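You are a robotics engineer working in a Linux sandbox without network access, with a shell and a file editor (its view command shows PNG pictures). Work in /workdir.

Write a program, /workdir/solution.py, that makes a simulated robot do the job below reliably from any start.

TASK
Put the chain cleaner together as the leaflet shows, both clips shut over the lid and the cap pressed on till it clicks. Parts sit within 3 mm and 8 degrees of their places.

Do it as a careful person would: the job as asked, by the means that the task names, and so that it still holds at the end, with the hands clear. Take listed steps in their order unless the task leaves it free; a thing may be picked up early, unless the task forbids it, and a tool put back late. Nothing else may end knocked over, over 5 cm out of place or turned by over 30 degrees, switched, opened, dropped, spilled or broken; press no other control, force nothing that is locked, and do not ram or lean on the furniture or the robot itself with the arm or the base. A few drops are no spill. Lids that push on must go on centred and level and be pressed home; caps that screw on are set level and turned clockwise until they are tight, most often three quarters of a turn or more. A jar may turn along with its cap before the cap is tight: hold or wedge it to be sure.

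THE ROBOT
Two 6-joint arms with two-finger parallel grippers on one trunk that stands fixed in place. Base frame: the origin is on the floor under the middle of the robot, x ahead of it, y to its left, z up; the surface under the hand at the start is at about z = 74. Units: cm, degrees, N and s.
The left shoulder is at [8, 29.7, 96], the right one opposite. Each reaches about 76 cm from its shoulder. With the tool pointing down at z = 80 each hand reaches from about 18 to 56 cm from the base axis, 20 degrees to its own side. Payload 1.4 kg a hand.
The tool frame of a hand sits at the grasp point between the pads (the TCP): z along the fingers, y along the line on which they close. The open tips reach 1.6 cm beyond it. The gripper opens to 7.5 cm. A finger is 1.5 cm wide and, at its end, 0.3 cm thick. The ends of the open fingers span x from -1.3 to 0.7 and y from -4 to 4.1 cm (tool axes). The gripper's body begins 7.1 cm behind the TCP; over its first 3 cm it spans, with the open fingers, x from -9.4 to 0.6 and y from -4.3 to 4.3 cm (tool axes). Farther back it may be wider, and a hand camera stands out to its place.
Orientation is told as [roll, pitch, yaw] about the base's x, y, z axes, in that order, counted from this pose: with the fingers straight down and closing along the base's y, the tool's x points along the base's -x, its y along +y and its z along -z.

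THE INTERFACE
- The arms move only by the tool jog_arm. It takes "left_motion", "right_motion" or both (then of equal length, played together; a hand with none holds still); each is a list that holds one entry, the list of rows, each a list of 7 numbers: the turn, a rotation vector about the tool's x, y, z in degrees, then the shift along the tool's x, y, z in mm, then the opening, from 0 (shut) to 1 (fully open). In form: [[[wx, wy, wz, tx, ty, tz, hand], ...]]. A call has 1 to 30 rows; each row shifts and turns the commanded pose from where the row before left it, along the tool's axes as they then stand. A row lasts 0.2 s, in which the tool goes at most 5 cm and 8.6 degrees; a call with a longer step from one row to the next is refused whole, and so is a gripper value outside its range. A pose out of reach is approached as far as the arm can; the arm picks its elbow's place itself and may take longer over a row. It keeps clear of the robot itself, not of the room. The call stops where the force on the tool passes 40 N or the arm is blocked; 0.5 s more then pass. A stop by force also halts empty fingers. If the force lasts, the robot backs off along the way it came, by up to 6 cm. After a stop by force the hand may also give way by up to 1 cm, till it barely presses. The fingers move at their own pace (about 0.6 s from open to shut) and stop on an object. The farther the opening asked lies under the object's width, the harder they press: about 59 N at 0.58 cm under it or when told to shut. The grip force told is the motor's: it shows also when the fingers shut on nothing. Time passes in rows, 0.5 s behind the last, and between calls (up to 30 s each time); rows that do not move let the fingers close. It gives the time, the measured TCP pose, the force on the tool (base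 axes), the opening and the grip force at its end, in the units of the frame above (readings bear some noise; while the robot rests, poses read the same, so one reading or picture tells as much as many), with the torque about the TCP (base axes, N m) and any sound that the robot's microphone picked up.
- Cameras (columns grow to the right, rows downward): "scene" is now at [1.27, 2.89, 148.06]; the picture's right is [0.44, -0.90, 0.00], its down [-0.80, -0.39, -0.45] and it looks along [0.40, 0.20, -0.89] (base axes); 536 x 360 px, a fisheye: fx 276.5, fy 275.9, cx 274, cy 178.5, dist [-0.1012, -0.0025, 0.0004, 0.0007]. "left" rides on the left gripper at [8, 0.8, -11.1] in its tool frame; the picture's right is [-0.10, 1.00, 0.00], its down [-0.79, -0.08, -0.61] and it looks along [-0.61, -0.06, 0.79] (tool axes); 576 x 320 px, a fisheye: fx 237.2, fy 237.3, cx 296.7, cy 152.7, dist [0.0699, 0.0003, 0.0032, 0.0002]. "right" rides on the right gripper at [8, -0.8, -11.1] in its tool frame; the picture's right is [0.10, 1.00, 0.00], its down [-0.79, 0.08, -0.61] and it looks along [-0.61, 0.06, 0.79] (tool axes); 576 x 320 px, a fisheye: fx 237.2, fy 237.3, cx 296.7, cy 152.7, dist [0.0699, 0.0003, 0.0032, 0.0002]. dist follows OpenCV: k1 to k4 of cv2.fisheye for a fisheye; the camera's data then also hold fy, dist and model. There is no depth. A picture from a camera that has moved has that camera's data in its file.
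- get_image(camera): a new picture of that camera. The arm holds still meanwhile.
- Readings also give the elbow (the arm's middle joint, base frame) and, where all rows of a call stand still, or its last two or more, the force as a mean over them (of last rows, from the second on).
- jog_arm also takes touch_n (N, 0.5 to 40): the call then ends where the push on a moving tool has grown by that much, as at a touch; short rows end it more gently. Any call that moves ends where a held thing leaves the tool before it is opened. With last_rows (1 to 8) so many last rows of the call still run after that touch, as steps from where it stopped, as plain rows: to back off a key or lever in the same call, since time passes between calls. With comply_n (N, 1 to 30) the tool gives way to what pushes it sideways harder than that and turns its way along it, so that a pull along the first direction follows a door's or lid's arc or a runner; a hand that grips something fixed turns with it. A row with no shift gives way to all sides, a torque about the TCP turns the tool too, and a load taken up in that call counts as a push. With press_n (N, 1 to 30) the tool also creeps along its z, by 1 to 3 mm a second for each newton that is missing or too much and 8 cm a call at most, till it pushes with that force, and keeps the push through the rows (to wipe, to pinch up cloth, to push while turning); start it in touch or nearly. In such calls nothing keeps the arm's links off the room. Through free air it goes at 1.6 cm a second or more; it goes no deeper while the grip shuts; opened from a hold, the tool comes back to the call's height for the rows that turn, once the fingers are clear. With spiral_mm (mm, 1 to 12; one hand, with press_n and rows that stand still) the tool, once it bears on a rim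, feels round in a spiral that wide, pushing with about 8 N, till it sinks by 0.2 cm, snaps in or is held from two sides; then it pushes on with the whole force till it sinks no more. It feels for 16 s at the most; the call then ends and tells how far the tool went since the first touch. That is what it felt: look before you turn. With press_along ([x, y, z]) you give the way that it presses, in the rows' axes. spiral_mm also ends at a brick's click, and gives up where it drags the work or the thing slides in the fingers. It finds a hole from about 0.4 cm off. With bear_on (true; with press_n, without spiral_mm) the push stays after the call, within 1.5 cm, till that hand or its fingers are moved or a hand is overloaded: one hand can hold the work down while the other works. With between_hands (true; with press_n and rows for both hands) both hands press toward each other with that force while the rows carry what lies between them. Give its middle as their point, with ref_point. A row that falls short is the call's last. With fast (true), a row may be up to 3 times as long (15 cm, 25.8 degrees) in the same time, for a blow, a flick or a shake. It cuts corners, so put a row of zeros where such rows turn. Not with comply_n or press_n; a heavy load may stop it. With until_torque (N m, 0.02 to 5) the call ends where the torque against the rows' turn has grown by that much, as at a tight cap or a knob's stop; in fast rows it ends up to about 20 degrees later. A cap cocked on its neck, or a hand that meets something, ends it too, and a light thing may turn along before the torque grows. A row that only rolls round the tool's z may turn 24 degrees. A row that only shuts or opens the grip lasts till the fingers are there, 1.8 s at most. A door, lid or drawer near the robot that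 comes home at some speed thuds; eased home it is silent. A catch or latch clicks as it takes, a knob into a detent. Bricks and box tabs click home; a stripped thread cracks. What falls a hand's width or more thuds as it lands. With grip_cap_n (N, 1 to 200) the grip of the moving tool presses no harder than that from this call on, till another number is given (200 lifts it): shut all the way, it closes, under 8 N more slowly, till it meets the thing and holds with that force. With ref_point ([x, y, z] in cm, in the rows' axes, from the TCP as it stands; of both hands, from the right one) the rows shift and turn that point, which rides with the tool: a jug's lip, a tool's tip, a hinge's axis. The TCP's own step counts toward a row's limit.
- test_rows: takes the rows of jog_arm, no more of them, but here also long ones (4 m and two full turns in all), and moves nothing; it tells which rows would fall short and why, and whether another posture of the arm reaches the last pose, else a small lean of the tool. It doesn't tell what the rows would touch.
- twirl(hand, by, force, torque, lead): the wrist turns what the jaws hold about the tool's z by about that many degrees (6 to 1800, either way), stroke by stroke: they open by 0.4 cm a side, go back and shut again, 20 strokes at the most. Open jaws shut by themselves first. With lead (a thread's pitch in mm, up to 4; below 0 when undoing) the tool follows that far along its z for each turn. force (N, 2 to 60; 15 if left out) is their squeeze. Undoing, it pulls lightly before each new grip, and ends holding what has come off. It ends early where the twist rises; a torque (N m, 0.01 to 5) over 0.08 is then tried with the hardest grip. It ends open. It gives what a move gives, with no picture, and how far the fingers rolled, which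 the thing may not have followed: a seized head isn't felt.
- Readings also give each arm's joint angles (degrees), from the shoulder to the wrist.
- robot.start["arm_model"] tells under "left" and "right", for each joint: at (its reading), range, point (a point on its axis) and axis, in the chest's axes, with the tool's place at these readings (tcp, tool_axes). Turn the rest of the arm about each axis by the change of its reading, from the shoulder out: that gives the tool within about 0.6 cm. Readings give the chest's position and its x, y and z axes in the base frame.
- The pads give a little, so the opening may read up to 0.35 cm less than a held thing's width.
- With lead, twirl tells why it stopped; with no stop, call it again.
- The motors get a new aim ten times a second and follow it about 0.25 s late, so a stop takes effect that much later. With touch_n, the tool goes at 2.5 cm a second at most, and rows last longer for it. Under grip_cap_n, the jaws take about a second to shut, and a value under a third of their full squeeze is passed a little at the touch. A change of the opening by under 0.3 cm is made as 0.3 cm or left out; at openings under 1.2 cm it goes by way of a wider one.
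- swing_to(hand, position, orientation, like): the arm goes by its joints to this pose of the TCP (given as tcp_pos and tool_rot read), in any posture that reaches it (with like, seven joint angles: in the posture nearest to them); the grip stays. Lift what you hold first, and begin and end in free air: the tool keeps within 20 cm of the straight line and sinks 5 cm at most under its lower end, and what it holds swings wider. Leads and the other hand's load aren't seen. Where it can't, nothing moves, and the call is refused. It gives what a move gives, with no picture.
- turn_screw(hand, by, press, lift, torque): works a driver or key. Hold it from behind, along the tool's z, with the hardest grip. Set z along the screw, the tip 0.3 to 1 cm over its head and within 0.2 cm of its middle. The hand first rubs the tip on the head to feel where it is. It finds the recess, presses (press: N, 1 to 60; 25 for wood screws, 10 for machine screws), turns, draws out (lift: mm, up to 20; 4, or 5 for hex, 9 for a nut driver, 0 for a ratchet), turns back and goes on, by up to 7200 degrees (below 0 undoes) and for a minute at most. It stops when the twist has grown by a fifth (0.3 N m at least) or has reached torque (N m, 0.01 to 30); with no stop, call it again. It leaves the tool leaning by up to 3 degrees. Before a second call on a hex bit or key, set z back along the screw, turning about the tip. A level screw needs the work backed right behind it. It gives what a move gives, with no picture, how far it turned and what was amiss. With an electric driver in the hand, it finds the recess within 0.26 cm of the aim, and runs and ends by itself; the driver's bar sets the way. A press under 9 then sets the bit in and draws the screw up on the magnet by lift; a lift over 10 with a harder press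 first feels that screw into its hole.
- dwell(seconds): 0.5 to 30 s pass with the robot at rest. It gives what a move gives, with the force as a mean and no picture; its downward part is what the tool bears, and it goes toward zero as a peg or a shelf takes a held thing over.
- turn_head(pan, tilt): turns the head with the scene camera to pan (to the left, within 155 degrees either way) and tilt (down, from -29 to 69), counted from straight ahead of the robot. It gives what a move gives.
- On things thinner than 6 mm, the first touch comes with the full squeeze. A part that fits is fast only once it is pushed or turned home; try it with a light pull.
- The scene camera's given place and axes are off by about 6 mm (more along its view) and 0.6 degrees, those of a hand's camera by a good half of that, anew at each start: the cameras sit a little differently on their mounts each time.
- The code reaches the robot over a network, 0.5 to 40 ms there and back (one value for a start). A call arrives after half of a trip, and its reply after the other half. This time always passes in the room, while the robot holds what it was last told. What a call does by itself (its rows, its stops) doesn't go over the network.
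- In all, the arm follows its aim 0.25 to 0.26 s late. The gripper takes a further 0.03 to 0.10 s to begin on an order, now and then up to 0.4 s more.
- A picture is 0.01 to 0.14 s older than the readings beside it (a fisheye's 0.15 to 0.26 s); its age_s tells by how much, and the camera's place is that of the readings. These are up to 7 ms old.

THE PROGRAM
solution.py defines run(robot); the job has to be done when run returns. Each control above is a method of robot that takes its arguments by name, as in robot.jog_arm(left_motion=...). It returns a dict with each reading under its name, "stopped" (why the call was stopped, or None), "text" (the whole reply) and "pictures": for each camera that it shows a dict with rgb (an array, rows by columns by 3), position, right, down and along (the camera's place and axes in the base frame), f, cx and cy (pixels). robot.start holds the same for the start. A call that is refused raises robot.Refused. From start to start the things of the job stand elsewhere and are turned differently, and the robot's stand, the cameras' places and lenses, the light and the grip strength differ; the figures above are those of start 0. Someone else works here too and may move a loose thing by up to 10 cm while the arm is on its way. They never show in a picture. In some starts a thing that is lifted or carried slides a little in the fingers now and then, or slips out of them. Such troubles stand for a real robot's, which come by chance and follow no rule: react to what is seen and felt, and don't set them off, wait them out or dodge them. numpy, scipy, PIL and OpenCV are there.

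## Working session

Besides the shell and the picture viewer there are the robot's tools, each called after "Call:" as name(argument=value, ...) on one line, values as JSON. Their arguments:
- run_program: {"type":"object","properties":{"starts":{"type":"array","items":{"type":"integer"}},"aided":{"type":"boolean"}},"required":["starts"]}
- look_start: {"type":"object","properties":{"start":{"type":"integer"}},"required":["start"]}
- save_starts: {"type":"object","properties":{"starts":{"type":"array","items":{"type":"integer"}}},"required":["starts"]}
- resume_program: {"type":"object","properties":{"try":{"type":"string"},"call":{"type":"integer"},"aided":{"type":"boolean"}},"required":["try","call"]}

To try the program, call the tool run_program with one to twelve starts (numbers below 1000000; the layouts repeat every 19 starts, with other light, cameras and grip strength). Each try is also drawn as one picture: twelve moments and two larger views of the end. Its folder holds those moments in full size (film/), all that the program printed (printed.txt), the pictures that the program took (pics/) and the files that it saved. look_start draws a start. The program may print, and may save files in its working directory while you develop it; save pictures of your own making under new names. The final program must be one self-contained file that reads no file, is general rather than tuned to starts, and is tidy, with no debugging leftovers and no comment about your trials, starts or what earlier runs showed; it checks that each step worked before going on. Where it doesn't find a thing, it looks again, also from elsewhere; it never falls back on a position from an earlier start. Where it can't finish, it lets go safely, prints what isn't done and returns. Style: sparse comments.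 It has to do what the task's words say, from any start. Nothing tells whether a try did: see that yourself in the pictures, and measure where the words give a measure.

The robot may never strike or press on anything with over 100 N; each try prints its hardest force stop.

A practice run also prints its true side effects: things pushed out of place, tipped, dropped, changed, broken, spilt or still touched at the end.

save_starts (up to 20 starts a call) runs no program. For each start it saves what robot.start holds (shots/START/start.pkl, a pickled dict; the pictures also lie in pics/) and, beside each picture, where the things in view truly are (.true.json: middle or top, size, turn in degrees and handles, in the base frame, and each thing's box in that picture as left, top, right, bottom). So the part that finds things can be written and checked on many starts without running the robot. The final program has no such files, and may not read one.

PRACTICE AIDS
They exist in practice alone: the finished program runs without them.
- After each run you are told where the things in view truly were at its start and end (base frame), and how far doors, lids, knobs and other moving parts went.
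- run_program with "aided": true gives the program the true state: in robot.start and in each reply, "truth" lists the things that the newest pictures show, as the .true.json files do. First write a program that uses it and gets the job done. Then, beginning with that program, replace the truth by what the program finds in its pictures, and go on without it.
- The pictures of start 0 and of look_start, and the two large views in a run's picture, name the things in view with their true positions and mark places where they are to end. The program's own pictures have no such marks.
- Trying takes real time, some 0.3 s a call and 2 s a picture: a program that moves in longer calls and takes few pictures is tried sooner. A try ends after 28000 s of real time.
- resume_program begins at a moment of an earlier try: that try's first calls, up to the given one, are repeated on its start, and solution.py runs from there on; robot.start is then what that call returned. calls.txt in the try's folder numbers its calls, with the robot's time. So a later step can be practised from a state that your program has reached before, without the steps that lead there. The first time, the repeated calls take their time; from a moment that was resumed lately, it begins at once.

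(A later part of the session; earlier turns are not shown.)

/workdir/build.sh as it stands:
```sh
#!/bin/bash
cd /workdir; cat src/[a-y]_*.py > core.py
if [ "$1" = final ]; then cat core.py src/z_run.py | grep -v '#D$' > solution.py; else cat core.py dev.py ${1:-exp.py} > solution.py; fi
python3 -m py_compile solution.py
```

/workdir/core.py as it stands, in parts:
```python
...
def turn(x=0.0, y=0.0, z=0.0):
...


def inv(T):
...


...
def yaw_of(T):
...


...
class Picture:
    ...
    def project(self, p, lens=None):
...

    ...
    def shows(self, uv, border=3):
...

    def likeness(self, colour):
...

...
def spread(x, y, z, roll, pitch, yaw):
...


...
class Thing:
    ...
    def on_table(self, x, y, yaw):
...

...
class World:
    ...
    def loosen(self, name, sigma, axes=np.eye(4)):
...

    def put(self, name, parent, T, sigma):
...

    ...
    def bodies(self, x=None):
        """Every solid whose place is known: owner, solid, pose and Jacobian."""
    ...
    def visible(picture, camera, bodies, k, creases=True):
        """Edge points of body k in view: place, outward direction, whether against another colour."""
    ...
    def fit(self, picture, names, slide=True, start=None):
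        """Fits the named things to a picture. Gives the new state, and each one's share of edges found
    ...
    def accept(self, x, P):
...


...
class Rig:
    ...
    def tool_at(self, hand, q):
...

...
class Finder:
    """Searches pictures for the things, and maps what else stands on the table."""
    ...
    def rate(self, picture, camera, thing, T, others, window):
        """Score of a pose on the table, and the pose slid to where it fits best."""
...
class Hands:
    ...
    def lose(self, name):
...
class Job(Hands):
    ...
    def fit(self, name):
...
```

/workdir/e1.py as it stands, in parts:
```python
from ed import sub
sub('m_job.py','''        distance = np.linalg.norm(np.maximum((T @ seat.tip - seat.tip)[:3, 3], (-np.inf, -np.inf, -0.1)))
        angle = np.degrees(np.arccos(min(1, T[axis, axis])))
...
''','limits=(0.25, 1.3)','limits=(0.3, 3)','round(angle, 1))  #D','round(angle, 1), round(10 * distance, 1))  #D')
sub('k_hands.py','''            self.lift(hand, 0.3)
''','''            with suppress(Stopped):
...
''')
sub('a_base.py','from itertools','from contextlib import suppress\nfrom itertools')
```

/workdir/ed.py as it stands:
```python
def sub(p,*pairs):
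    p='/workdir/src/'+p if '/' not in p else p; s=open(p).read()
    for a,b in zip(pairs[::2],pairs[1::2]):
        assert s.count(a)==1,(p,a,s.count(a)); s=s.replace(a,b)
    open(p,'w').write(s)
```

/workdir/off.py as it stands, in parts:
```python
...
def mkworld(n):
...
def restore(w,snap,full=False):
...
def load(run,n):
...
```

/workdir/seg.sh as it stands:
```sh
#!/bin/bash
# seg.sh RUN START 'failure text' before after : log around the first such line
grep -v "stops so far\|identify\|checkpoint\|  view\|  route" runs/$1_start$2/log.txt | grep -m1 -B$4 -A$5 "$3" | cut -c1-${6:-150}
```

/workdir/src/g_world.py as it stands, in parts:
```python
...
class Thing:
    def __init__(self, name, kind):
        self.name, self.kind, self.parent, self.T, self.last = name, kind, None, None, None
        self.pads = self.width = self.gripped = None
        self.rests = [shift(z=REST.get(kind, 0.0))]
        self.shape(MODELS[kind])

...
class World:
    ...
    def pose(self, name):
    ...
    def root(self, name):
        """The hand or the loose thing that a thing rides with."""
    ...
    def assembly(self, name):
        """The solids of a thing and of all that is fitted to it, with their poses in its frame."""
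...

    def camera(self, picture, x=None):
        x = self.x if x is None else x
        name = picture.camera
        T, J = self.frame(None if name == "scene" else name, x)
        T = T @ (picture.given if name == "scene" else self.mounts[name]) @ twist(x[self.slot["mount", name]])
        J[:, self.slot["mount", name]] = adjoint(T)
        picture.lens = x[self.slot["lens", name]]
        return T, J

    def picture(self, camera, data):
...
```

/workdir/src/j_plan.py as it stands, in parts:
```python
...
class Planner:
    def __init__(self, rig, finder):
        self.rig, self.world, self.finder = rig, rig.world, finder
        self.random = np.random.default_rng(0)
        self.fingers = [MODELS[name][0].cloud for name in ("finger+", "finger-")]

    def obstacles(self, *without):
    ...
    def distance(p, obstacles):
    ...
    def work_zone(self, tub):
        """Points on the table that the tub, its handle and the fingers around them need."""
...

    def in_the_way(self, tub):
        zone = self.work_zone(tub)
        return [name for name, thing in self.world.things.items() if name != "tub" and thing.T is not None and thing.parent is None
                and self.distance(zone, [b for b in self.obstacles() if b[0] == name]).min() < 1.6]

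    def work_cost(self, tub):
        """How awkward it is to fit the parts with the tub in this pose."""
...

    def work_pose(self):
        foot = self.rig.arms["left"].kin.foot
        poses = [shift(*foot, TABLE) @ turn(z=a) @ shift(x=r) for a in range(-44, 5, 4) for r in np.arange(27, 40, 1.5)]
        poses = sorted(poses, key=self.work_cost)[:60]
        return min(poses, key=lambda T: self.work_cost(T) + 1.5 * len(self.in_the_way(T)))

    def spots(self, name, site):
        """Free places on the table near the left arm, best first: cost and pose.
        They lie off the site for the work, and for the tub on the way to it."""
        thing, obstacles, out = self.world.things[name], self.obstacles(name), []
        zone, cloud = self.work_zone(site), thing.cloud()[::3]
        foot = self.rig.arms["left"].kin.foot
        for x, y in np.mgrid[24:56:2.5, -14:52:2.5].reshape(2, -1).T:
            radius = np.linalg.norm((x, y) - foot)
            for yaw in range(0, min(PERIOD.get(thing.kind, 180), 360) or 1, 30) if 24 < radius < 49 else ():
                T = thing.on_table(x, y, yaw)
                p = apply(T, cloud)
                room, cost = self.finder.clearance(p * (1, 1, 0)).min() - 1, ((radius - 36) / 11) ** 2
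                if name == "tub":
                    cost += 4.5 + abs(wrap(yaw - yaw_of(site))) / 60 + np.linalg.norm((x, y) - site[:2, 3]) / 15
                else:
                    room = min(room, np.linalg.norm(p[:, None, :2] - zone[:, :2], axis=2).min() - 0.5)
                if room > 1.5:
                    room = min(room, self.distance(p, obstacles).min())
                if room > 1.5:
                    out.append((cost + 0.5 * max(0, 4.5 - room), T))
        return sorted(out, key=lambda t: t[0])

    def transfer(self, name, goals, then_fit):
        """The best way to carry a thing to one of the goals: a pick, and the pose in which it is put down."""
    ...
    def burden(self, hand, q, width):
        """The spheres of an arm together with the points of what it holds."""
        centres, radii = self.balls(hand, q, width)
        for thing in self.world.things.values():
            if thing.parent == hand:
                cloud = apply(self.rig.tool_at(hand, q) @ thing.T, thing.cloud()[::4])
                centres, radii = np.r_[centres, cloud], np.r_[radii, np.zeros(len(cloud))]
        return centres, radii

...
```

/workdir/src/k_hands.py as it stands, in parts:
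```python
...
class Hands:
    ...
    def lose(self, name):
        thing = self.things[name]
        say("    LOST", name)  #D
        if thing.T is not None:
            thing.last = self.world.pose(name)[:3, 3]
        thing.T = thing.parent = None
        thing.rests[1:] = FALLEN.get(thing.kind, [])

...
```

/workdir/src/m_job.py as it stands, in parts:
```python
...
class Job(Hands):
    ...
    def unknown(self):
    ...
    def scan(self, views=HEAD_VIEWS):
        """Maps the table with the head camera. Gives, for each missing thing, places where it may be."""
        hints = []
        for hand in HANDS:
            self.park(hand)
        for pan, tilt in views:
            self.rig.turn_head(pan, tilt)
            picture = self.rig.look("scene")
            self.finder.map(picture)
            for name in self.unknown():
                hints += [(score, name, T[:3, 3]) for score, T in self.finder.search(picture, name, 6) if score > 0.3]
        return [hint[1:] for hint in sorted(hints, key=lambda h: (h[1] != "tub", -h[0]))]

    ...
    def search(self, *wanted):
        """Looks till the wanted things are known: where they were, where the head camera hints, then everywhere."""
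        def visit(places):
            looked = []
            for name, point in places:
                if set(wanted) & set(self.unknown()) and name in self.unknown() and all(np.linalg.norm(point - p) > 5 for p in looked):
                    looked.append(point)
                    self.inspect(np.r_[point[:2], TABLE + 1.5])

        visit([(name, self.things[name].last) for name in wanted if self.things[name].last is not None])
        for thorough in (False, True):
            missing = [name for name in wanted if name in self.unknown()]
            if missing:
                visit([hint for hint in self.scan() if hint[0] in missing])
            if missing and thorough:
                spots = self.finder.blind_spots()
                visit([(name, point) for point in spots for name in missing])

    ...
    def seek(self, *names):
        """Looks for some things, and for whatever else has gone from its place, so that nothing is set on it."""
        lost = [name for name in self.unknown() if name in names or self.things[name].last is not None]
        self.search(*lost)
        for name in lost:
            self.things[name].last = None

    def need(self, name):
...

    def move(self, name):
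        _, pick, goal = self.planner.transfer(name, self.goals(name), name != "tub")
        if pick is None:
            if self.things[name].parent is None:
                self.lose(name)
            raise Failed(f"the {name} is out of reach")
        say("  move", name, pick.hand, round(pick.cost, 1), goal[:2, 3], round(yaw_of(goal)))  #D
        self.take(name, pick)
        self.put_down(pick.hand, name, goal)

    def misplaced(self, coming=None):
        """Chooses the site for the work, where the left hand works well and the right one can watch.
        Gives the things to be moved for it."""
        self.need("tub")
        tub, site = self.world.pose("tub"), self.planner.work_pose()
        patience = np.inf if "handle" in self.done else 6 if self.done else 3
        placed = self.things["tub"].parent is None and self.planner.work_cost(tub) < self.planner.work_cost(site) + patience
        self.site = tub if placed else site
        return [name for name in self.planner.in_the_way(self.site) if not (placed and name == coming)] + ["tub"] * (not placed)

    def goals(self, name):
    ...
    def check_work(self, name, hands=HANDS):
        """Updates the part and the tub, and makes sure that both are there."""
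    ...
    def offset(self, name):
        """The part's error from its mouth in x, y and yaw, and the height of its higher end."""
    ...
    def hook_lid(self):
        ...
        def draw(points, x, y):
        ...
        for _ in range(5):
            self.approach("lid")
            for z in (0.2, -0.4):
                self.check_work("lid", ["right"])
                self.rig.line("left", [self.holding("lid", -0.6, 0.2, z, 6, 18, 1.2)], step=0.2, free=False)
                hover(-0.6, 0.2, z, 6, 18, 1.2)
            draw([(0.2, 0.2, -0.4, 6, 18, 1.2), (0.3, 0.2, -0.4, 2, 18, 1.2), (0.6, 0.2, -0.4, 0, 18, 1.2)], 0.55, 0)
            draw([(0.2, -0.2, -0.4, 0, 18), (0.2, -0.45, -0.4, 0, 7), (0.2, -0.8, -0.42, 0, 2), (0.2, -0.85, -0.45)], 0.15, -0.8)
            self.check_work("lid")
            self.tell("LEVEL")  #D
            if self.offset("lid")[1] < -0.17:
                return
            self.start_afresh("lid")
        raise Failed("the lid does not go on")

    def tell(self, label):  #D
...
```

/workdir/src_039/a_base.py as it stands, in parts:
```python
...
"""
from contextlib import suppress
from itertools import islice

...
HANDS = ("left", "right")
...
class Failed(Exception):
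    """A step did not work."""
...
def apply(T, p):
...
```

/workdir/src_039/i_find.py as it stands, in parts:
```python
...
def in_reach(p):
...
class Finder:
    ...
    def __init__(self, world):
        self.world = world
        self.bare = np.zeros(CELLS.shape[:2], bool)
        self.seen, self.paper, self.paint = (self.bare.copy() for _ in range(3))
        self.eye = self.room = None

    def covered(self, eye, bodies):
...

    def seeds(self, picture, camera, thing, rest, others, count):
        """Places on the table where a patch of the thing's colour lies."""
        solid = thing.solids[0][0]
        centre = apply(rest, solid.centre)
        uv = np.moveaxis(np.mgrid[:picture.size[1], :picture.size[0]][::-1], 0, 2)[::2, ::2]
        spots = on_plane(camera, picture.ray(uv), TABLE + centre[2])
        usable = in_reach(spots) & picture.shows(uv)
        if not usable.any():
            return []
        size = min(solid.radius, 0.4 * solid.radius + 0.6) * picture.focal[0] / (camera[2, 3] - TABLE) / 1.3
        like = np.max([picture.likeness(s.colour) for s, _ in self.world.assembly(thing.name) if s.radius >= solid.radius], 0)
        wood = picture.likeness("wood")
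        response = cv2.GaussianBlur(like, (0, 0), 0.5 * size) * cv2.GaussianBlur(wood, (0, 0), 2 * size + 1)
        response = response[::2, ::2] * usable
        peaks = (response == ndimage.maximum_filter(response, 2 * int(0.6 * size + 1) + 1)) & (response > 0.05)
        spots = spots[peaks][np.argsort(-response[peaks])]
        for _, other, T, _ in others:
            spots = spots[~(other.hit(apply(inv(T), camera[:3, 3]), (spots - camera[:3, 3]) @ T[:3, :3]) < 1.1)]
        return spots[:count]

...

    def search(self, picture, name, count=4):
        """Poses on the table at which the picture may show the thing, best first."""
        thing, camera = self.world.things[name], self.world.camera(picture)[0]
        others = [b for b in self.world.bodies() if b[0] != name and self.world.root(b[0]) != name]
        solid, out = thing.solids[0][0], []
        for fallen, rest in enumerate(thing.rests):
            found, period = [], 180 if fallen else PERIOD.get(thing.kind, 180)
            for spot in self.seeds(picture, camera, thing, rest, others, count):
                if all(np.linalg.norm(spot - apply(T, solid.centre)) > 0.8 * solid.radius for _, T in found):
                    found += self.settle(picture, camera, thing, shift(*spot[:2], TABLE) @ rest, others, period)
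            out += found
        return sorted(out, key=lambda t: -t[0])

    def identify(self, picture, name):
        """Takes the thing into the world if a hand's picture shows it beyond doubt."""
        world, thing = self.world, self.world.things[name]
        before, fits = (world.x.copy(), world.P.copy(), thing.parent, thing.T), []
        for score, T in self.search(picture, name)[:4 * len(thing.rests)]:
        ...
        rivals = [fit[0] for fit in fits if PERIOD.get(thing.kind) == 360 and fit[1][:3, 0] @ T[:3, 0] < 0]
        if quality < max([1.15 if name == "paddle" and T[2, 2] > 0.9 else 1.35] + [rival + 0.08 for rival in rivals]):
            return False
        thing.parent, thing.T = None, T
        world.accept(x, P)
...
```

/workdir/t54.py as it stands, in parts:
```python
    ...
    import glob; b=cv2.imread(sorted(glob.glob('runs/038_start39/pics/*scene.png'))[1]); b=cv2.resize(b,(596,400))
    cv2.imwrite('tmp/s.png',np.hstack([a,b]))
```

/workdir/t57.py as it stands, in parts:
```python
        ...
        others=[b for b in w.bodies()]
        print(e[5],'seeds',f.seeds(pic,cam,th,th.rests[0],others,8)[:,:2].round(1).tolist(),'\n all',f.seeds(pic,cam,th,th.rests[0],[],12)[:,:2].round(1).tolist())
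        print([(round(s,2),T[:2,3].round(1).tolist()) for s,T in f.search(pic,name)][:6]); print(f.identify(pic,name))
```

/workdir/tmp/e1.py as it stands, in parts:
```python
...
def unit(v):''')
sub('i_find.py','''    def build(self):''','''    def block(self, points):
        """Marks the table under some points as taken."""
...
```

```bash
cd /workdir && head -20 src/a_base.py && python3 - <<'E'
from ed import sub
sub('a_base.py','from contextlib import suppress\n','from collections import Counter\nfrom contextlib import suppress\n')
sub('g_world.py','''    def camera(self, picture, x=None):''','''    def cloud(self, name):
        return np.concatenate([apply(local, solid.cloud) for solid, local in self.assembly(name)])

    def camera(self, picture, x=None):''')
sub('j_plan.py',
'''        self.random = np.random.default_rng(0)
''','''        self.random = np.random.default_rng(0)
        self.stubborn = Counter()  # how often no way was found to move a thing
''',
'''    def in_the_way(self, tub):
        zone = self.work_zone(tub)
        return [name for name, thing in self.world.things.items() if name != "tub" and thing.T is not None and thing.parent is None
                and self.distance(zone, [b for b in self.obstacles() if b[0] == name]).min() < 1.6]
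''','''    def near(self, points, gap, but):
        """The loose things within a gap of some points, the nearest first."""
        gaps = {name: self.distance(points, [b for b in self.obstacles() if self.world.root(b[0]) == name]).min()
                for name, thing in self.world.things.items() if name != but and thing.T is not None and thing.parent is None}
        return [name for name in sorted(gaps, key=gaps.get) if gaps[name] < gap]

    def in_the_way(self, tub):
        return self.near(self.work_zone(tub), 1.6, "tub")
''',
'''        poses = sorted(poses, key=self.work_cost)[:60]
        return min(poses, key=lambda T: self.work_cost(T) + 1.5 * len(self.in_the_way(T)))
''','''        return min(sorted(poses, key=self.work_cost)[:60], key=self.site_cost)
''',
'''    def work_pose(self):''','''    def site_cost(self, tub):
        return self.work_cost(tub) + sum(1.5 + 3 * self.stubborn[name] for name in self.in_the_way(tub))

    def work_pose(self):''',
'zone, cloud = self.work_zone(site), thing.cloud()[::3]','zone, cloud = self.work_zone(site), self.world.cloud(name)[::3]',
'np.mgrid[24:56:2.5, -14:52:2.5]','np.mgrid[24:66:2.5, -19:54:2.5]','if 24 < radius < 49 else','if 24 < radius < 56 else',
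'''        for thing in self.world.things.values():
            if thing.parent == hand:
                cloud = apply(self.rig.tool_at(hand, q) @ thing.T, thing.cloud()[::4])''',
'''        for name, thing in self.world.things.items():
            if thing.parent == hand:
                cloud = apply(self.rig.tool_at(hand, q) @ thing.T, self.world.cloud(name)[::4])''')
sub('m_job.py',
'''    def move(self, name):
        _, pick, goal = self.planner.transfer(name, self.goals(name), name != "tub")
        if pick is None:
            if self.things[name].parent is None:
                self.lose(name)
            raise Failed(f"the {name} is out of reach")
''','''    def move(self, name, aside=False):
        """Carries a thing to a better place. Where it is hemmed in, its neighbour is set aside instead."""
        _, pick, goal = self.planner.transfer(name, self.goals(name)[aside:], name != "tub")
        if pick is None:
            if self.things[name].parent is None:
                self.planner.stubborn[name] += 1
                neighbours = self.planner.near(apply(self.world.pose(name), self.world.cloud(name)), 2.5, name)
                if neighbours and not aside and self.planner.stubborn[name] % 2:
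                    self.move(neighbours[0], aside=True)
                self.lose(name)
            raise Failed(f"the {name} is out of reach")
''',
'''        placed = self.things["tub"].parent is None and self.planner.work_cost(tub) < self.planner.work_cost(site) + patience
        self.site = tub if placed else site
        return [name for name in self.planner.in_the_way(self.site) if not (placed and name == coming)] + ["tub"] * (not placed)
''','''        if self.things["tub"].parent is None and self.planner.site_cost(tub) < self.planner.site_cost(site) + patience:
            self.site = tub
            return [name for name in self.planner.in_the_way(tub) if name != coming and self.planner.stubborn[name] < 2]
        self.site = site
        return self.planner.in_the_way(site) + ["tub"]
''',
'''        def visit(places):
            looked = []
            for name, point in places:
                if set(wanted) & set(self.unknown()) and name in self.unknown() and all(np.linalg.norm(point - p) > 5 for p in looked):
''','''        def visit(places):
            looked, glimpses = [], self.finder.glimpses
            while (glimpses or places) and set(wanted) & set(self.unknown()):
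                name, point = (glimpses or places).pop(0)
                if name in self.unknown() and all(np.linalg.norm(point - p) > 5 for p in looked):
''')
sub('i_find.py',
'''        self.eye = self.room = None
''','''        self.eye, self.room, self.glimpses = None, None, []
''',
'''        usable = in_reach(spots) & picture.shows(uv)
''','''        usable = in_reach(spots) & picture.shows(uv)
        if picture.camera in HANDS:
            usable = usable * np.clip(2 - np.linalg.norm(spots - camera[:3, 3], axis=2) / 27, 0, 1)
''',
'def search(self, picture, name, count=4):','def search(self, picture, name):',
'''thing, rest, others, count):
        """Places''','''thing, rest, others):
        """Places''','return spots[:count]','return spots[:6]','thing, rest, others, count):','thing, rest, others):',
'''        if quality < max([1.15 if name == "paddle" and T[2, 2] > 0.9 else 1.35] + [rival + 0.08 for rival in rivals]):
            return False
''','''        least = 1.15 if name == "paddle" and T[2, 2] > 0.9 else 1.2 if name == "tub" else 1.3
        too_far = np.linalg.norm(T[:3, 3] - picture.given[:3, 3]) - 24 - 1.7 * thing.solids[0][0].radius
        if quality < max([least + 0.1 * np.clip(too_far, 0, 3.2)] + [rival + 0.08 for rival in rivals]):
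            self.glimpses += [(name, T[:3, 3])] * bool(quality > least)
            return False
''')
sub('m_job.py','self.finder.search(picture, name, 6)','self.finder.search(picture, name)')
E
./build.sh; sed -i 's/,others,8)/,others)/; s/,\[\],12)/,[])/' t57.py; export OMP_NUM_THREADS=1 OPENBLAS_NUM_THREADS=1; python3 t57.py 040 58 brush_1 246 251; python3 t57.py 040 45 magnet 19; ./seg.sh 040 54 'sponge jams' 24 3 150
```

```text
"""Assembles the chain cleaner.

Models of the parts are fitted to edges in the pictures. One Kalman filter holds the
places of the parts together with the errors of the arms and cameras. The left hand
does the work; the right one watches from the side and fetches what lies on its side.
Lengths are in cm, angles in degrees unless a name says otherwise.
"""
from contextlib import suppress
from itertools import islice

import cv2
import numpy as np
from scipy import ndimage, special
from scipy.spatial import ConvexHull
from scipy.spatial.transform import Rotation

TABLE = 74.0
HANDS = ("left", "right")
DOWN = np.diag([-1.0, 1.0, -1.0])

246 seeds [[45.6, 5.5], [40.3, 47.9], [51.9, 38.2], [47.9, 41.3], [28.8, 16.2], [26.2, 17.2]] 
 all [[47.7, 29.0], [39.4, 40.8], [43.7, 22.6], [45.6, 5.5], [40.3, 47.9], [51.9, 38.2]]
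[]
False
251 seeds [[43.0, 21.8], [48.1, 4.9], [51.9, 38.4], [44.5, 44.2], [42.9, -1.1], [31.1, -7.2]] 
 all [[50.7, 30.4], [40.6, 41.2], [48.8, 16.3], [43.0, 21.8], [55.9, 16.1], [48.1, 4.9]]
[(0.56, [43.1, 20.8]), (0.51, [42.5, 21.3]), (0.47, [42.8, 21.5]), (0.46, [42.9, 21.5]), (0.46, [42.5, 21.2]), (0.45, [42.4, 21.5])]
      identify brush 1 [43.061 20.793] 72 0.56 0.74 [ 0.    -0.719  0.695]
      identify brush 1 [42.483 21.341] 58 0.51 0.98 
      identify brush 1 [42.795 21.475] 8 0.47 0.55 
      identify brush 1 [42.938 21.519] 145 0.46 0.55 
      identify brush 1 [42.541 21.246] 123 0.46 0.6 [0.    0.719 0.695]
      identify brush 1 [42.353 21.466] 58 0.45 0.64 [0.    0.719 0.695]
      identify brush 1 [42.622 21.096] -7 0.45 0.6 [0.    0.719 0.695]
False
19 seeds [[21.5, -12.8], [22.4, 0.2], [22.4, -8.8], [26.9, -10.7], [20.6, -6.3], [21.2, -1.5]] 
 all [[21.5, -12.8], [22.4, 0.2], [22.4, -8.8], [26.9, -10.7], [20.6, -6.3], [21.2, -1.5]]
[(0.48, [21.6, -15.1]), (0.43, [22.4, 0.0]), (0.37, [21.3, -1.5]), (0.29, [20.4, -6.5]), (0.27, [22.6, -8.6]), (0.24, [27.3, -11.0])]
      identify magnet [ 21.581 -15.061] 0 0.48 1.29 
      identify magnet [22.379  0.02 ] 0 0.43 0.92 
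False
      [201] r sponge 0.90 tub 0.84 rel.err [-0.1  1.1 -1.3] -0.1 true [ 2.2 -0.9 30.5] y0 t8
    DOWN 1 2.94 2.36 [7.9, -5.5, 5.0]
      [203] l sponge 0.78 tub 0.75 rel.err [ 1.4  1.4 -1. ] -0.1 true [-0.  -1.1 31.5] y0 t3
      [204] r sponge 0.90 tub 0.84 rel.err [ 0.2  1.3 -0.5] -0.0 true [-0.  -1.1 31.5] y0 t3
    DOWN 2 3.1 2.51 [2.8, -1.5, 5.7]
      MOVED sponge 0.71 0.9
      [206] l sponge 0.92 tub 0.75 rel.err [ 0.9  1.2 -0.3] -0.1 true [-0.  -1.1 31.5] y0 t5
      [207] r sponge 0.92 tub 0.83 rel.err [ 1.1  1.2 -0.5] -0.1 true [-0.  -1.1 31.5] y0 t5
    DOWN 3 3.11 2.4 [0.0, 0.6, 4.3]
      MOVED sponge 0.83 0.9
      [209] l sponge 0.96 tub 0.73 rel.err [ 0.4  1.3 -0.3] 0.1 true [ 1.3 -1.5 31.5] y0 t6
      [210] r sponge 0.91 tub 0.83 rel.err [ 0.2  1.3 -0.1] 0.0 true [ 1.3 -1.5 31.5] y0 t6
    DOWN 4 3.15 2.37 [1.1, 0.4, 3.0]
      MOVED sponge 0.67 0.9
      [212] l sponge 0.90 tub 0.75 rel.err [0.8 0.7 0.4] 0.1 true [ 2.2 -0.9 30.5] y0 t8
      [213] r sponge 0.91 tub 0.83 rel.err [0.6 0.7 0.5] 0.0 true [ 2.2 -0.9 30.5] y0 t8
    DOWN 5 3.13 2.24 [-2.4, 0.4, 2.1]
      MOVED sponge 0.65 0.9
      [215] l sponge 0.87 tub 0.59 rel.err [0.4 0.6 1.4] 0.2 true [ 2.2 -0.9 30.5] y0 t9
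      [216] r sponge 0.88 tub 0.83 rel.err [1.  0.6 1.3] 0.1 true [ 2.2 -0.9 30.5] y0 t9
    DOWN 6 3.21 2.27 [-1.0, -0.4, 2.0]
      [218] l sponge 0.69 tub 0.44 rel.err [ 7.2 -0.1  3.2] 0.8 true [ 2.2 -0.9 30.5] y-1 t9
      MOVED sponge 0.03 0.55
      [219] r sponge 0.79 tub 0.85 rel.err [ 1.4 -0.   2.4] 0.8 true [ 2.2 -0.9 30.5] y-1 t9
  FAILED the sponge jams
      [247] l sponge 0.62 err [-3.1 -2.6  4.8] 0.4
    set down 0.56 0.9
      [252] l sponge 0.73 err [-3.8 -2.3  0. ] 0.3
```

```bash
cd /workdir && export OMP_NUM_THREADS=1 OPENBLAS_NUM_THREADS=1; cat > t60.py <<'E'
from off import *
core.say=print
run,n,name,c='040',58,'brush 1',251; w=mkworld(n)
for e in load(run,n):
    if e[0]=='pic' and e[5]==c:
        restore(w,e[6],True); pic=w.picture(e[1],e[2]); cam=w.camera(pic)[0]; f=Finder(w); th=w.things[name]
        T=th.on_table(42.41,21.09,70); w.put(name,None,T,np.zeros(6)); w.loosen(name, spread(2, 2, 0.01, 0.1, 0.1, 6), pose(T[:3, :3].T))
        others=[b for b in w.bodies() if b[0]!=name]
        print(f.rate(pic,cam,th,T,others,0.5)[0])
        x,P,share=w.fit(pic,[name],slide=False); w.accept(x,P); print(share,th.T[:2,3],yaw_of(th.T),f.rate(pic,cam,th,th.T,others,0)[0]); cam=w.camera(pic)[0]
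        B=w.bodies(); sc=6; u=pic.project(apply(inv(cam),T[:3,3])).astype(int); ims=[]
        for im in (e[2]['rgb'][...,::-1],np.dstack([255*pic.likeness(k) for k in ('pale','wood','black')])):
            im=cv2.resize(np.uint8(im),None,fx=sc,fy=sc,interpolation=cv2.INTER_CUBIC)
            for k,b in enumerate(B):
                if b[0] in (name,'tub') and b[1].colour:
                    p,o,ol=w.visible(pic,cam,B,k)
                    for v,l in zip((pic.project(apply(inv(cam)@b[2],p))+.5)*sc-.5,ol): cv2.circle(im,(int(round(v[0])),int(round(v[1]))),1,(255,255,255),-1)
            ims.append(im[(u[1]-35)*sc:(u[1]+35)*sc,(u[0]-45)*sc:(u[0]+45)*sc][::-1,::-1])
        cv2.imwrite('tmp/s.png',np.hstack(ims))
E
python3 t60.py; sed -n 40,62p src/c_models.py
```

```text
0.5027395776367991
{'brush 1': np.float64(0.4863013698630137)} [42.423 20.951] 69.62557221917379 0.47877138877090186
    return [Solid("yellow", [box(-x, x, -y, y, 0.03, 5.34)])]


AXLE = [drum(0.44, 1.85), drum(0.29, 2.17)]
MODELS = {
    "tub": tub_model(),
    "clip": [Solid("orange", [box(-1.17, 1.17, -0.17, 0.12, -0.16, 2.26), box(-1.17, 1.17, -0.49, 0.6, 2.0, 2.26)],
                   keep=lambda p: np.abs(p[:, 0]) < 1.15)],
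    "brush": [Solid("black", [drum(1.64, 0.88)]), Solid("pale", AXLE + [drum(0.75, 0.98)])],
    "paddle": [Solid("yellow", AXLE + [drum(1.64, 0.89)])],
    "blades": [Solid("yellow", AXLE + [drum(0.72, 0.95)] + [apply(turn(y=a), box(-1.66, 1.66, -0.9, 0.9, -0.11, 0.11))
                                                           for a in range(0, 180, 36)])],
    "sponge": sponge_model(),
    "magnet": [Solid("steel", [lathe([(0.79, 2.05), (0.72, 2.19)])]), Solid("mirror", [lathe([(0.78, 0.02), (0.78, 2.05)])])],
    "cap": [Solid("orange", [lathe([(1.06, 0), (1.06, 1.15), (1.0, 1.26)])])],
    "handle": [Solid("gloss", [lathe([(0.79, -4.45), (1.11, -3.86), (1.0, 3.27), (0.76, 3.56)], (0, 0, 1.1), 1),
                               box(-0.43, 0.43, 3.3, 4.2, 0.13, 2.16), box(-0.85, 0.85, 4.13, 4.46, 0.13, 2.26)])],
    "lid": [Solid("clear", [box(-7.8, 7.8, s * 0.7, s * 2.48, 0, 1.08) for s in (-1, 1)] + [box(-7.5, 7.5, -2.19, 2.19, 0.9, 2.81)]),
            Solid("blue", [lathe([(0.65, 2.8), (0.65, 3.66)])])],
    "finger+": finger_model(1),
    "finger-": finger_model(-1),
    "palm": [Solid(None, [box(-9.6, 0.9, -4.5, 4.5, -9, -6), lathe([(3.2, -9), (3.2, -24)], (-4.4, 0, 0), n=10)])],
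}
```

View /workdir/tmp/s.png

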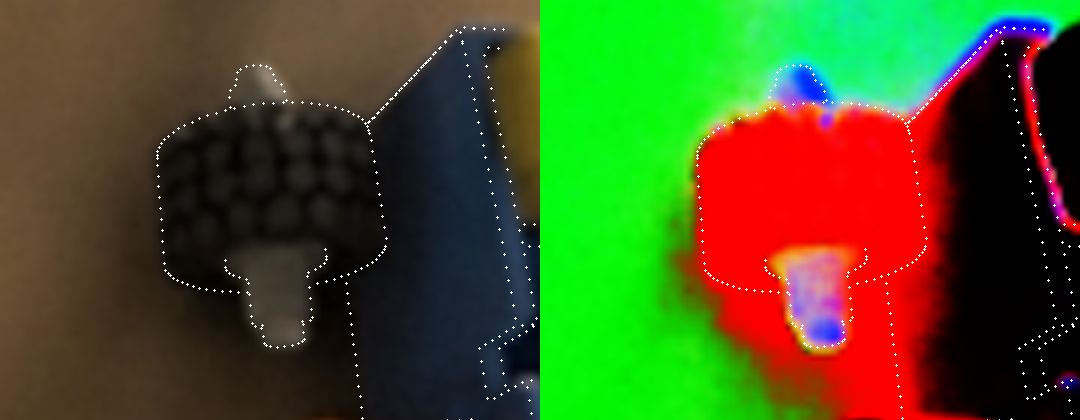

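```bash
cd /workdir && python3 - <<'E'
from ed import sub
sub('g_world.py','''        self.name, self.kind, self.parent, self.T, self.last = name, kind, None, None, None
''','''        self.name, self.kind, self.parent, self.T = name, kind, None, None
        self.last, self.sought = None, 0  # where it was lost, and how often it has been sought since
''')
sub('k_hands.py','thing.last = self.world.pose(name)[:3, 3]','thing.last, thing.sought = self.world.pose(name)[:3, 3], 0')
sub('i_find.py','''        too_far = np''','''        if thing.last is not None and np.linalg.norm(T[:2, 3] - thing.last[:2]) < 14:
            least -= min(0.4, 0.08 + 0.12 * thing.sought)
        too_far = np''')
sub('m_job.py','''        lost = [name for name in self.unknown() if name in names or self.things[name].last is not None]
        self.search(*lost)
        for name in lost:
            self.things[name].last = None
''','''        lost = [n for n in self.unknown() if n in names or self.things[n].last is not None and not self.things[n].sought]
        self.search(*lost)
        for name in lost:
            self.things[name].sought += 1
''',
'''        visit([(name, self.things[name].last) for name in wanted if self.things[name].last is not None])
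''','''        around = [(0, 0, 0)] + [apply(turn(z=a), np.array([7, 0, 0])) for a in self.planner.random.uniform(0, 120) + np.arange(0, 360, 120)]
        visit([(name, self.things[name].last + step) for name in wanted if self.things[name].last is not None for step in around])
''')
E
./build.sh; ./seg.sh 040 51 'lid is not in' 8 10 150;  ./seg.sh 040 54 'lid does not go' 200 0 150 | grep -A200 "STEP fit ('lid" | grep -v "^      \[.*\] l" | head -48
```

```text
      [387] r handle 0.76 tub 0.84 rel.err [-0.7 -0.2  0. ] 0.2 true [ 0.9 -0.4 -0.5] y0 t2
    SEATED handle [-0.2 -0.2  1.1] 1.6 1.1
STEP fit ('lid',) 0
  move lid left 0.8 [44.  33.5] 0
      [392] l lid 0.95 err [-6.8  2.2  0.5] 0.3
      [394] l lid 0.58 err [-7.3  2.2  0.5] 0.3
      [396] l lid 0.65 err [-6.8  2.2  0.5] 0.1
    took lid width 4.9 17.3
  FAILED the lid is not in the fingers
STEP fit ('lid',) 1
  move lid left 0.9 [44.  33.5] 0
      [409] l lid 0.84 err [-5.4 -1.1  0.5] 0.0
      [411] l lid 0.67 err [-6.4 -0.4  0.5] -0.1
      [416] l lid 0.69 err [-6.6 -0.2  0.5] -0.4
    took lid width 4.39 18.1
      [424] l lid 0.67 err [-6.5  0.1  0.2] -0.1
      [426] l lid 0.65 err [-7.2 -0.3  0.5] -0.1
      [428] l lid 0.82 err [-5.6  3.   0.2] 0.2
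    set down -0.04 0.7
STEP fit ('lid',) 0
  move lid left 2.8 [31.5 26. ] 30
    took lid width 1.19 19.0
    set down 0.08 0.5
    took lid width 4.36 20.4
      [527] r lid 0.86 tub 0.89 rel.err [-0.   0.7 -0.2] -0.6 true [33.7 -2.3 47. ] y0 t1
      [530] r lid 0.89 tub 0.92 rel.err [0.2 0.9 0.2] 0.0 true [35.3 -1.2 22. ] y0 t1
      [532] r lid 0.89 tub 0.88 rel.err [ 0.  -1.9  0.6] -2.6 true [-9.4 12.7 24. ] y2 t18
    HOVER 0 heel [-6.1  2.3  1.5] rot [-18.   -6.1   0.4] high 23.9 [1.7, -0.6, -1.2]
      [534] r lid 0.78 tub 0.89 rel.err [-0.2 -2.3  0.5] -2.6 true [-9.4 12.7 20. ] y2 t18
    HOVER 2 heel [-5.9  2.5 -4.3] rot [-18.   -6.    0.1] high 17.8 [1.5, -0.7, -1.3]
      [539] r lid 0.79 tub 0.94 rel.err [-1.5 -2.2  0.1] -0.3 true [ 1.7 13.9  9. ] y2 t17
    DRAWN 2 heel [ 0.   3.1 -1.3] rot [-17.8   0.6   1.6] high 5.4 [-0.4, -0.5, 1.5]
      [542] r lid 0.89 tub 0.94 rel.err [-0.5 -0.2 -0.2] -0.1 true [ 0.7 -1.   4. ] y0 t2
    DRAWN 2 heel [ 0.5 -0.6 -1.3] rot [ 1.1  0.  -0.1] high -1.7 [-1.2, 2.7, 0.6]
      [544] r lid 0.89 tub 0.93 rel.err [-0.5 -0.1 -0.3] -0.0 true [ 0.7 -1.   4. ] y0 t2
    LEVEL 2 heel [ 0.5 -0.6 -1.5] rot [ 1.1 -0.1 -0. ] high -1.7 [-1.2, 2.7, 0.6]
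      [547] r lid 0.83 tub 0.94 rel.err [-0.6  0.7  0.9] -0.4 true [34.8 -0.3 21. ] y0 t1
      [550] r lid 0.85 tub 0.94 rel.err [-0.5  0.9  0. ] -0.3 true [34.  -0.9 20. ] y0 t1
      [552] r lid 0.86 tub 0.89 rel.err [-0.8 -1.1  0.7] -2.8 true [-8.9 11.9 23. ] y2 t18
    HOVER 0 heel [-5.4  1.6  2.2] rot [-18.   -6.2   0.5] high 24.6 [-1.9, 0.8, -1.3]
      [554] r lid 0.78 tub 0.89 rel.err [-0.7 -2.5  0.4] -2.5 true [-8.  12.4 21. ] y2 t18
    HOVER 1 heel [-4.9  1.8 -4.2] rot [-18.   -6.3   0.5] high 18.5 [0.7, -0.5, -1.0]
      [558] r lid 0.79 tub 0.94 rel.err [-0.9 -1.9  0.3] -0.1 true [ 3.1 13.6  9. ] y2 t17
    DRAWN 1 heel [ 1.9  2.9 -1. ] rot [-17.8   0.6   1.8] high 5.7 [1.4, -0.2, 0.8]
      [561] r lid 0.87 tub 0.94 rel.err [-0.3 -1.   0.4] -0.5 true [ 4.  -2.4  6. ] y1 t1
    DRAWN 1 heel [ 3.9 -3.8  0.6] rot [ 0.5 -0.4  0.5] high 1.3 [0.6, 1.2, 0.9]
      [563] r lid 0.88 tub 0.93 rel.err [-0.2 -0.9  0.3] -0.4 true [ 4.  -2.4  6. ] y1 t1
    LEVEL 1 heel [ 3.8 -3.9  0.8] rot [ 0.5 -0.1  0.6] high 0.8 [0.6, 1.2, 0.9]
      [566] r lid 0.83 tub 0.92 rel.err [-0.1 -0.7  0.4] -0.4 true [35.6  0.2 21. ] y0 t1
      [569] r lid 0.81 tub 0.92 rel.err [ 0.2 -0.1  0. ] 0.1 true [35.6  0.2 21. ] y0 t1
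      [571] r lid 0.85 tub 0.88 rel.err [-0.2 -2.3  0.3] -2.5 true [-9.1 14.1 23. ] y2 t18
    HOVER 2 heel [-6.4  1.7  1. ] rot [-18.   -5.8   0.8] high 22.5 [2.3, -0.3, -1.2]
      [575] r lid 0.73 tub 0.88 rel.err [-0.4 -2.8  0.7] -2.2 true [-8.6 13.2 19. ] y2 t18
    HOVER 0 heel [-5.1  2.5 -4. ] rot [-17.9  -6.2   0.2] high 18.5 [-1.5, 1.0, -1.7]
      [578] r lid 0.80 tub 0.93 rel.err [-0.6 -2.6  0.6] -0.9 true [ 0.7 14.8  8. ] y3 t17
    DRAWN 0 heel [-0.   3.2 -1.5] rot [-17.8   0.7   2. ] high 5.2 [-1.8, 0.9, -0.6]
      [581] r lid 0.92 tub 0.95 rel.err [-0.2 -0.1  0.4] -0.2 true [ 0.7 -1.   4. ] y0 t2
    DRAWN 0 heel [ 0.7 -0.5 -0.6] rot [ 1.   0.1 -0.2] high -1.0 [0.7, 0.8, -0.3]
      [583] r lid 0.90 tub 0.94 rel.err [-0.3  0.   0.4] -0.1 true [ 0.7 -1.   4. ] y0 t2
    LEVEL 0 heel [ 0.6 -0.4 -0.8] rot [ 1.   0.  -0.1] high -1.1 [0.7, 0.8, -0.3]
      [586] r lid 0.82 tub 0.93 rel.err [0.5 0.6 0.8] 0.2 true [34.5 -1.7 21. ] y-1 t1
      [589] r lid 0.87 tub 0.93 rel.err [-0.   0.8  0.8] -0.1 true [34.8 -0.3 21. ] y0 t1
      [591] r lid 0.78 tub 0.89 rel.err [-0.2 -1.2 -0.1] -2.4 true [-11.1  11.6  21. ] y2 t18
    HOVER 2 heel [-6.   2.2  0.9] rot [-18.   -6.2   0.3] high 23.4 [-0.2, 0.5, -1.5]
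      [595] r lid 0.79 tub 0.88 rel.err [-0.4 -1.3  0.3] -2.7 true [-8.9 11.9 20. ] y2 t18
    HOVER 0 heel [-7.   2.1 -5.3] rot [-18.1  -5.8   0.4] high 16.2 [-1.4, 0.7, -1.8]
      [598] r lid 0.79 tub 0.94 rel.err [-1.6 -1.8  0. ] -1.1 true [ 1.8 13.1  9. ] y3 t17
```

```bash
cd /workdir && export OMP_NUM_THREADS=1 OPENBLAS_NUM_THREADS=1; ./seg.sh 040 54 'lid does not go' 0 70 150 | grep  "DRAWN\|LEVEL\|DOWN\|SEATED\|took\|PRESS" | head -14; grep SEATED runs/040_start54/log.txt; echo; for d in runs/039_* runs/040_*; do echo -n "${d:5}: "; awk '/LEVEL/ {for(i=1;i<=NF;i++) if($i=="high") printf "%s ", $(i+1)}' $d/log.txt; echo -n " | "; done; python3 show.py 040 54 lid,raw,+12 3.5 534 539 542
```

```text
    took lid width 4.36 20.1
    DRAWN 0 heel [-0.1  1.7 -1.7] rot [-18.1   0.4   1.8] high 5.1 [-3.7, 1.1, -0.1]
    DRAWN 0 heel [ 0.1 -0.4 -3.9] rot [1.1 0.3 0.2] high -4.3 [0.9, 1.9, -1.0]
    LEVEL 0 heel [ 0.  -0.4 -4. ] rot [1.1 0.3 0.3] high -4.5 [0.9, 1.9, -1.0]
    DOWN 0 0.1 6.1 [0.9, 1.9, -1.0]
    SEATED lid [ 0.1 -0.6  0.5] 0.7 1.4
    PRESS 20 [-3.0, 1.3, 23.9] [ 3.3 -0.5 -1.5] 
    SEATED lid [ 0.  -0.7 -0.6] 1.5 1.3
    took cap width 2.01 15.0
    SEATED magnet [ 0.1 -0.8  0.4] 1.2 0.9
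    SEATED sponge [-0.1  0.3 -0.3] 0.8 0.4
    SEATED brush 1 [-0.1 -0.5  0. ] 2.2 0.9
    SEATED paddle [ 0.2  0.1 -0.3] 2.0 0.8
    SEATED brush 2 [-0.3 -0.   0.4] 0.7 0.7
    SEATED handle [-0.  -0.1  1. ] 1.5 1.0
    SEATED lid [ 0.1 -0.6  0.5] 0.7 1.4
    SEATED lid [ 0.  -0.7 -0.6] 1.5 1.3
    SEATED cap [ 0.5 -0.1 -0.1] 0.6 0.5

039_start39: -4.7  | 039_start40: -2.6  | 039_start41: -3.5  | 039_start42: -4.3  | 039_start43: -3.4  | 039_start44: -1.9  | 039_start45:  | 039_start46: -2.6  | 039_start47: -2.9  | 039_start48: -1.6 -3.2  | 039_start49: -3.2  | 039_start50: -2.3  | 040_start42: -4.1  | 040_start45:  | 040_start48: -3.3  | 040_start51: -3.5  | 040_start52: -2.1  | 040_start53: -2.7  | 040_start54: -1.7 0.8 -1.1 0.6 0.5 -4.5  | 040_start55: -2.4  | 040_start56: -0.1 -4.7  | 040_start57: -2.2  | 040_start58:  | 040_start59: -1.9  | 
```

View /workdir/tmp/s.png

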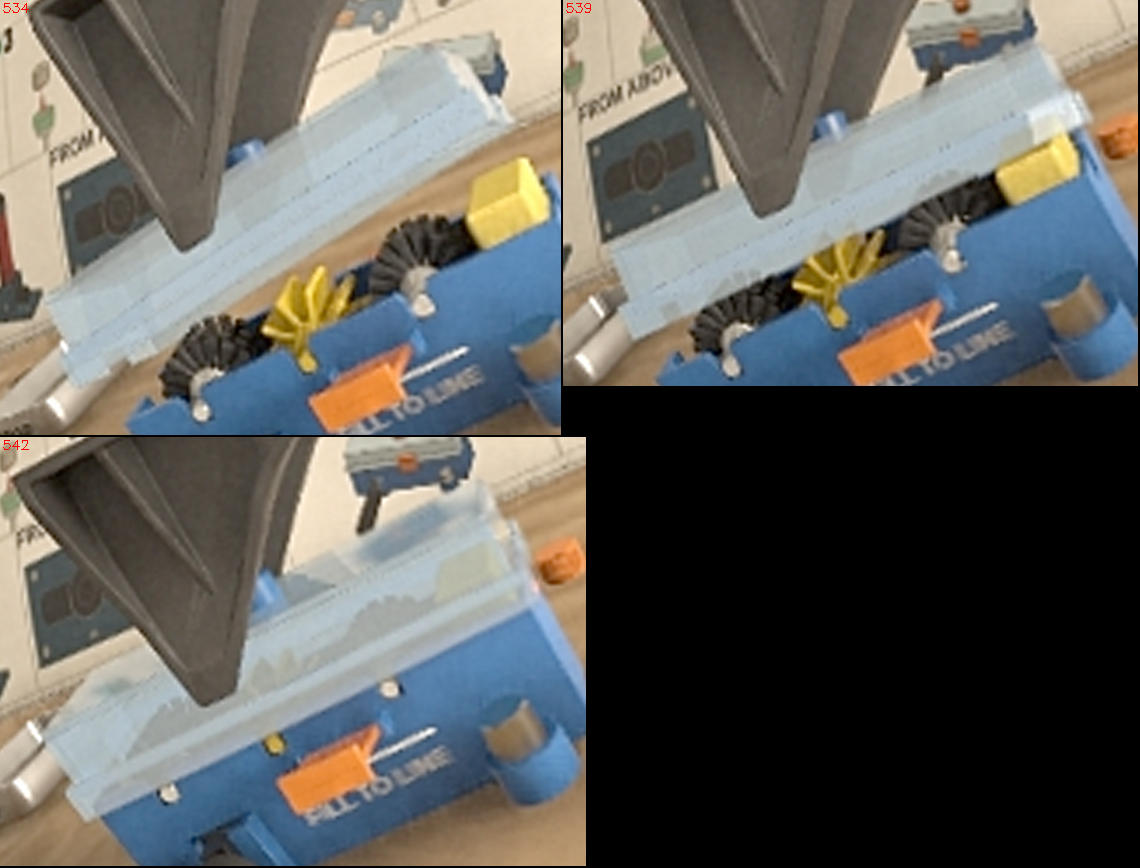

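```bash
cd /workdir && python3 - <<'E'
from ed import sub
sub('m_job.py','''            self.check_work("lid")
            self.tell("LEVEL")  #D
''','''            if self.offset("lid")[1] > -0.3 and np.abs(self.offset("lid")[0][:2]).max() < 0.3:
                draw([(0, 0, -0.75)], 0, 0)
            self.check_work("lid")
            self.tell("LEVEL")  #D
''')
E
./build.sh
```

```text
(no output)
```

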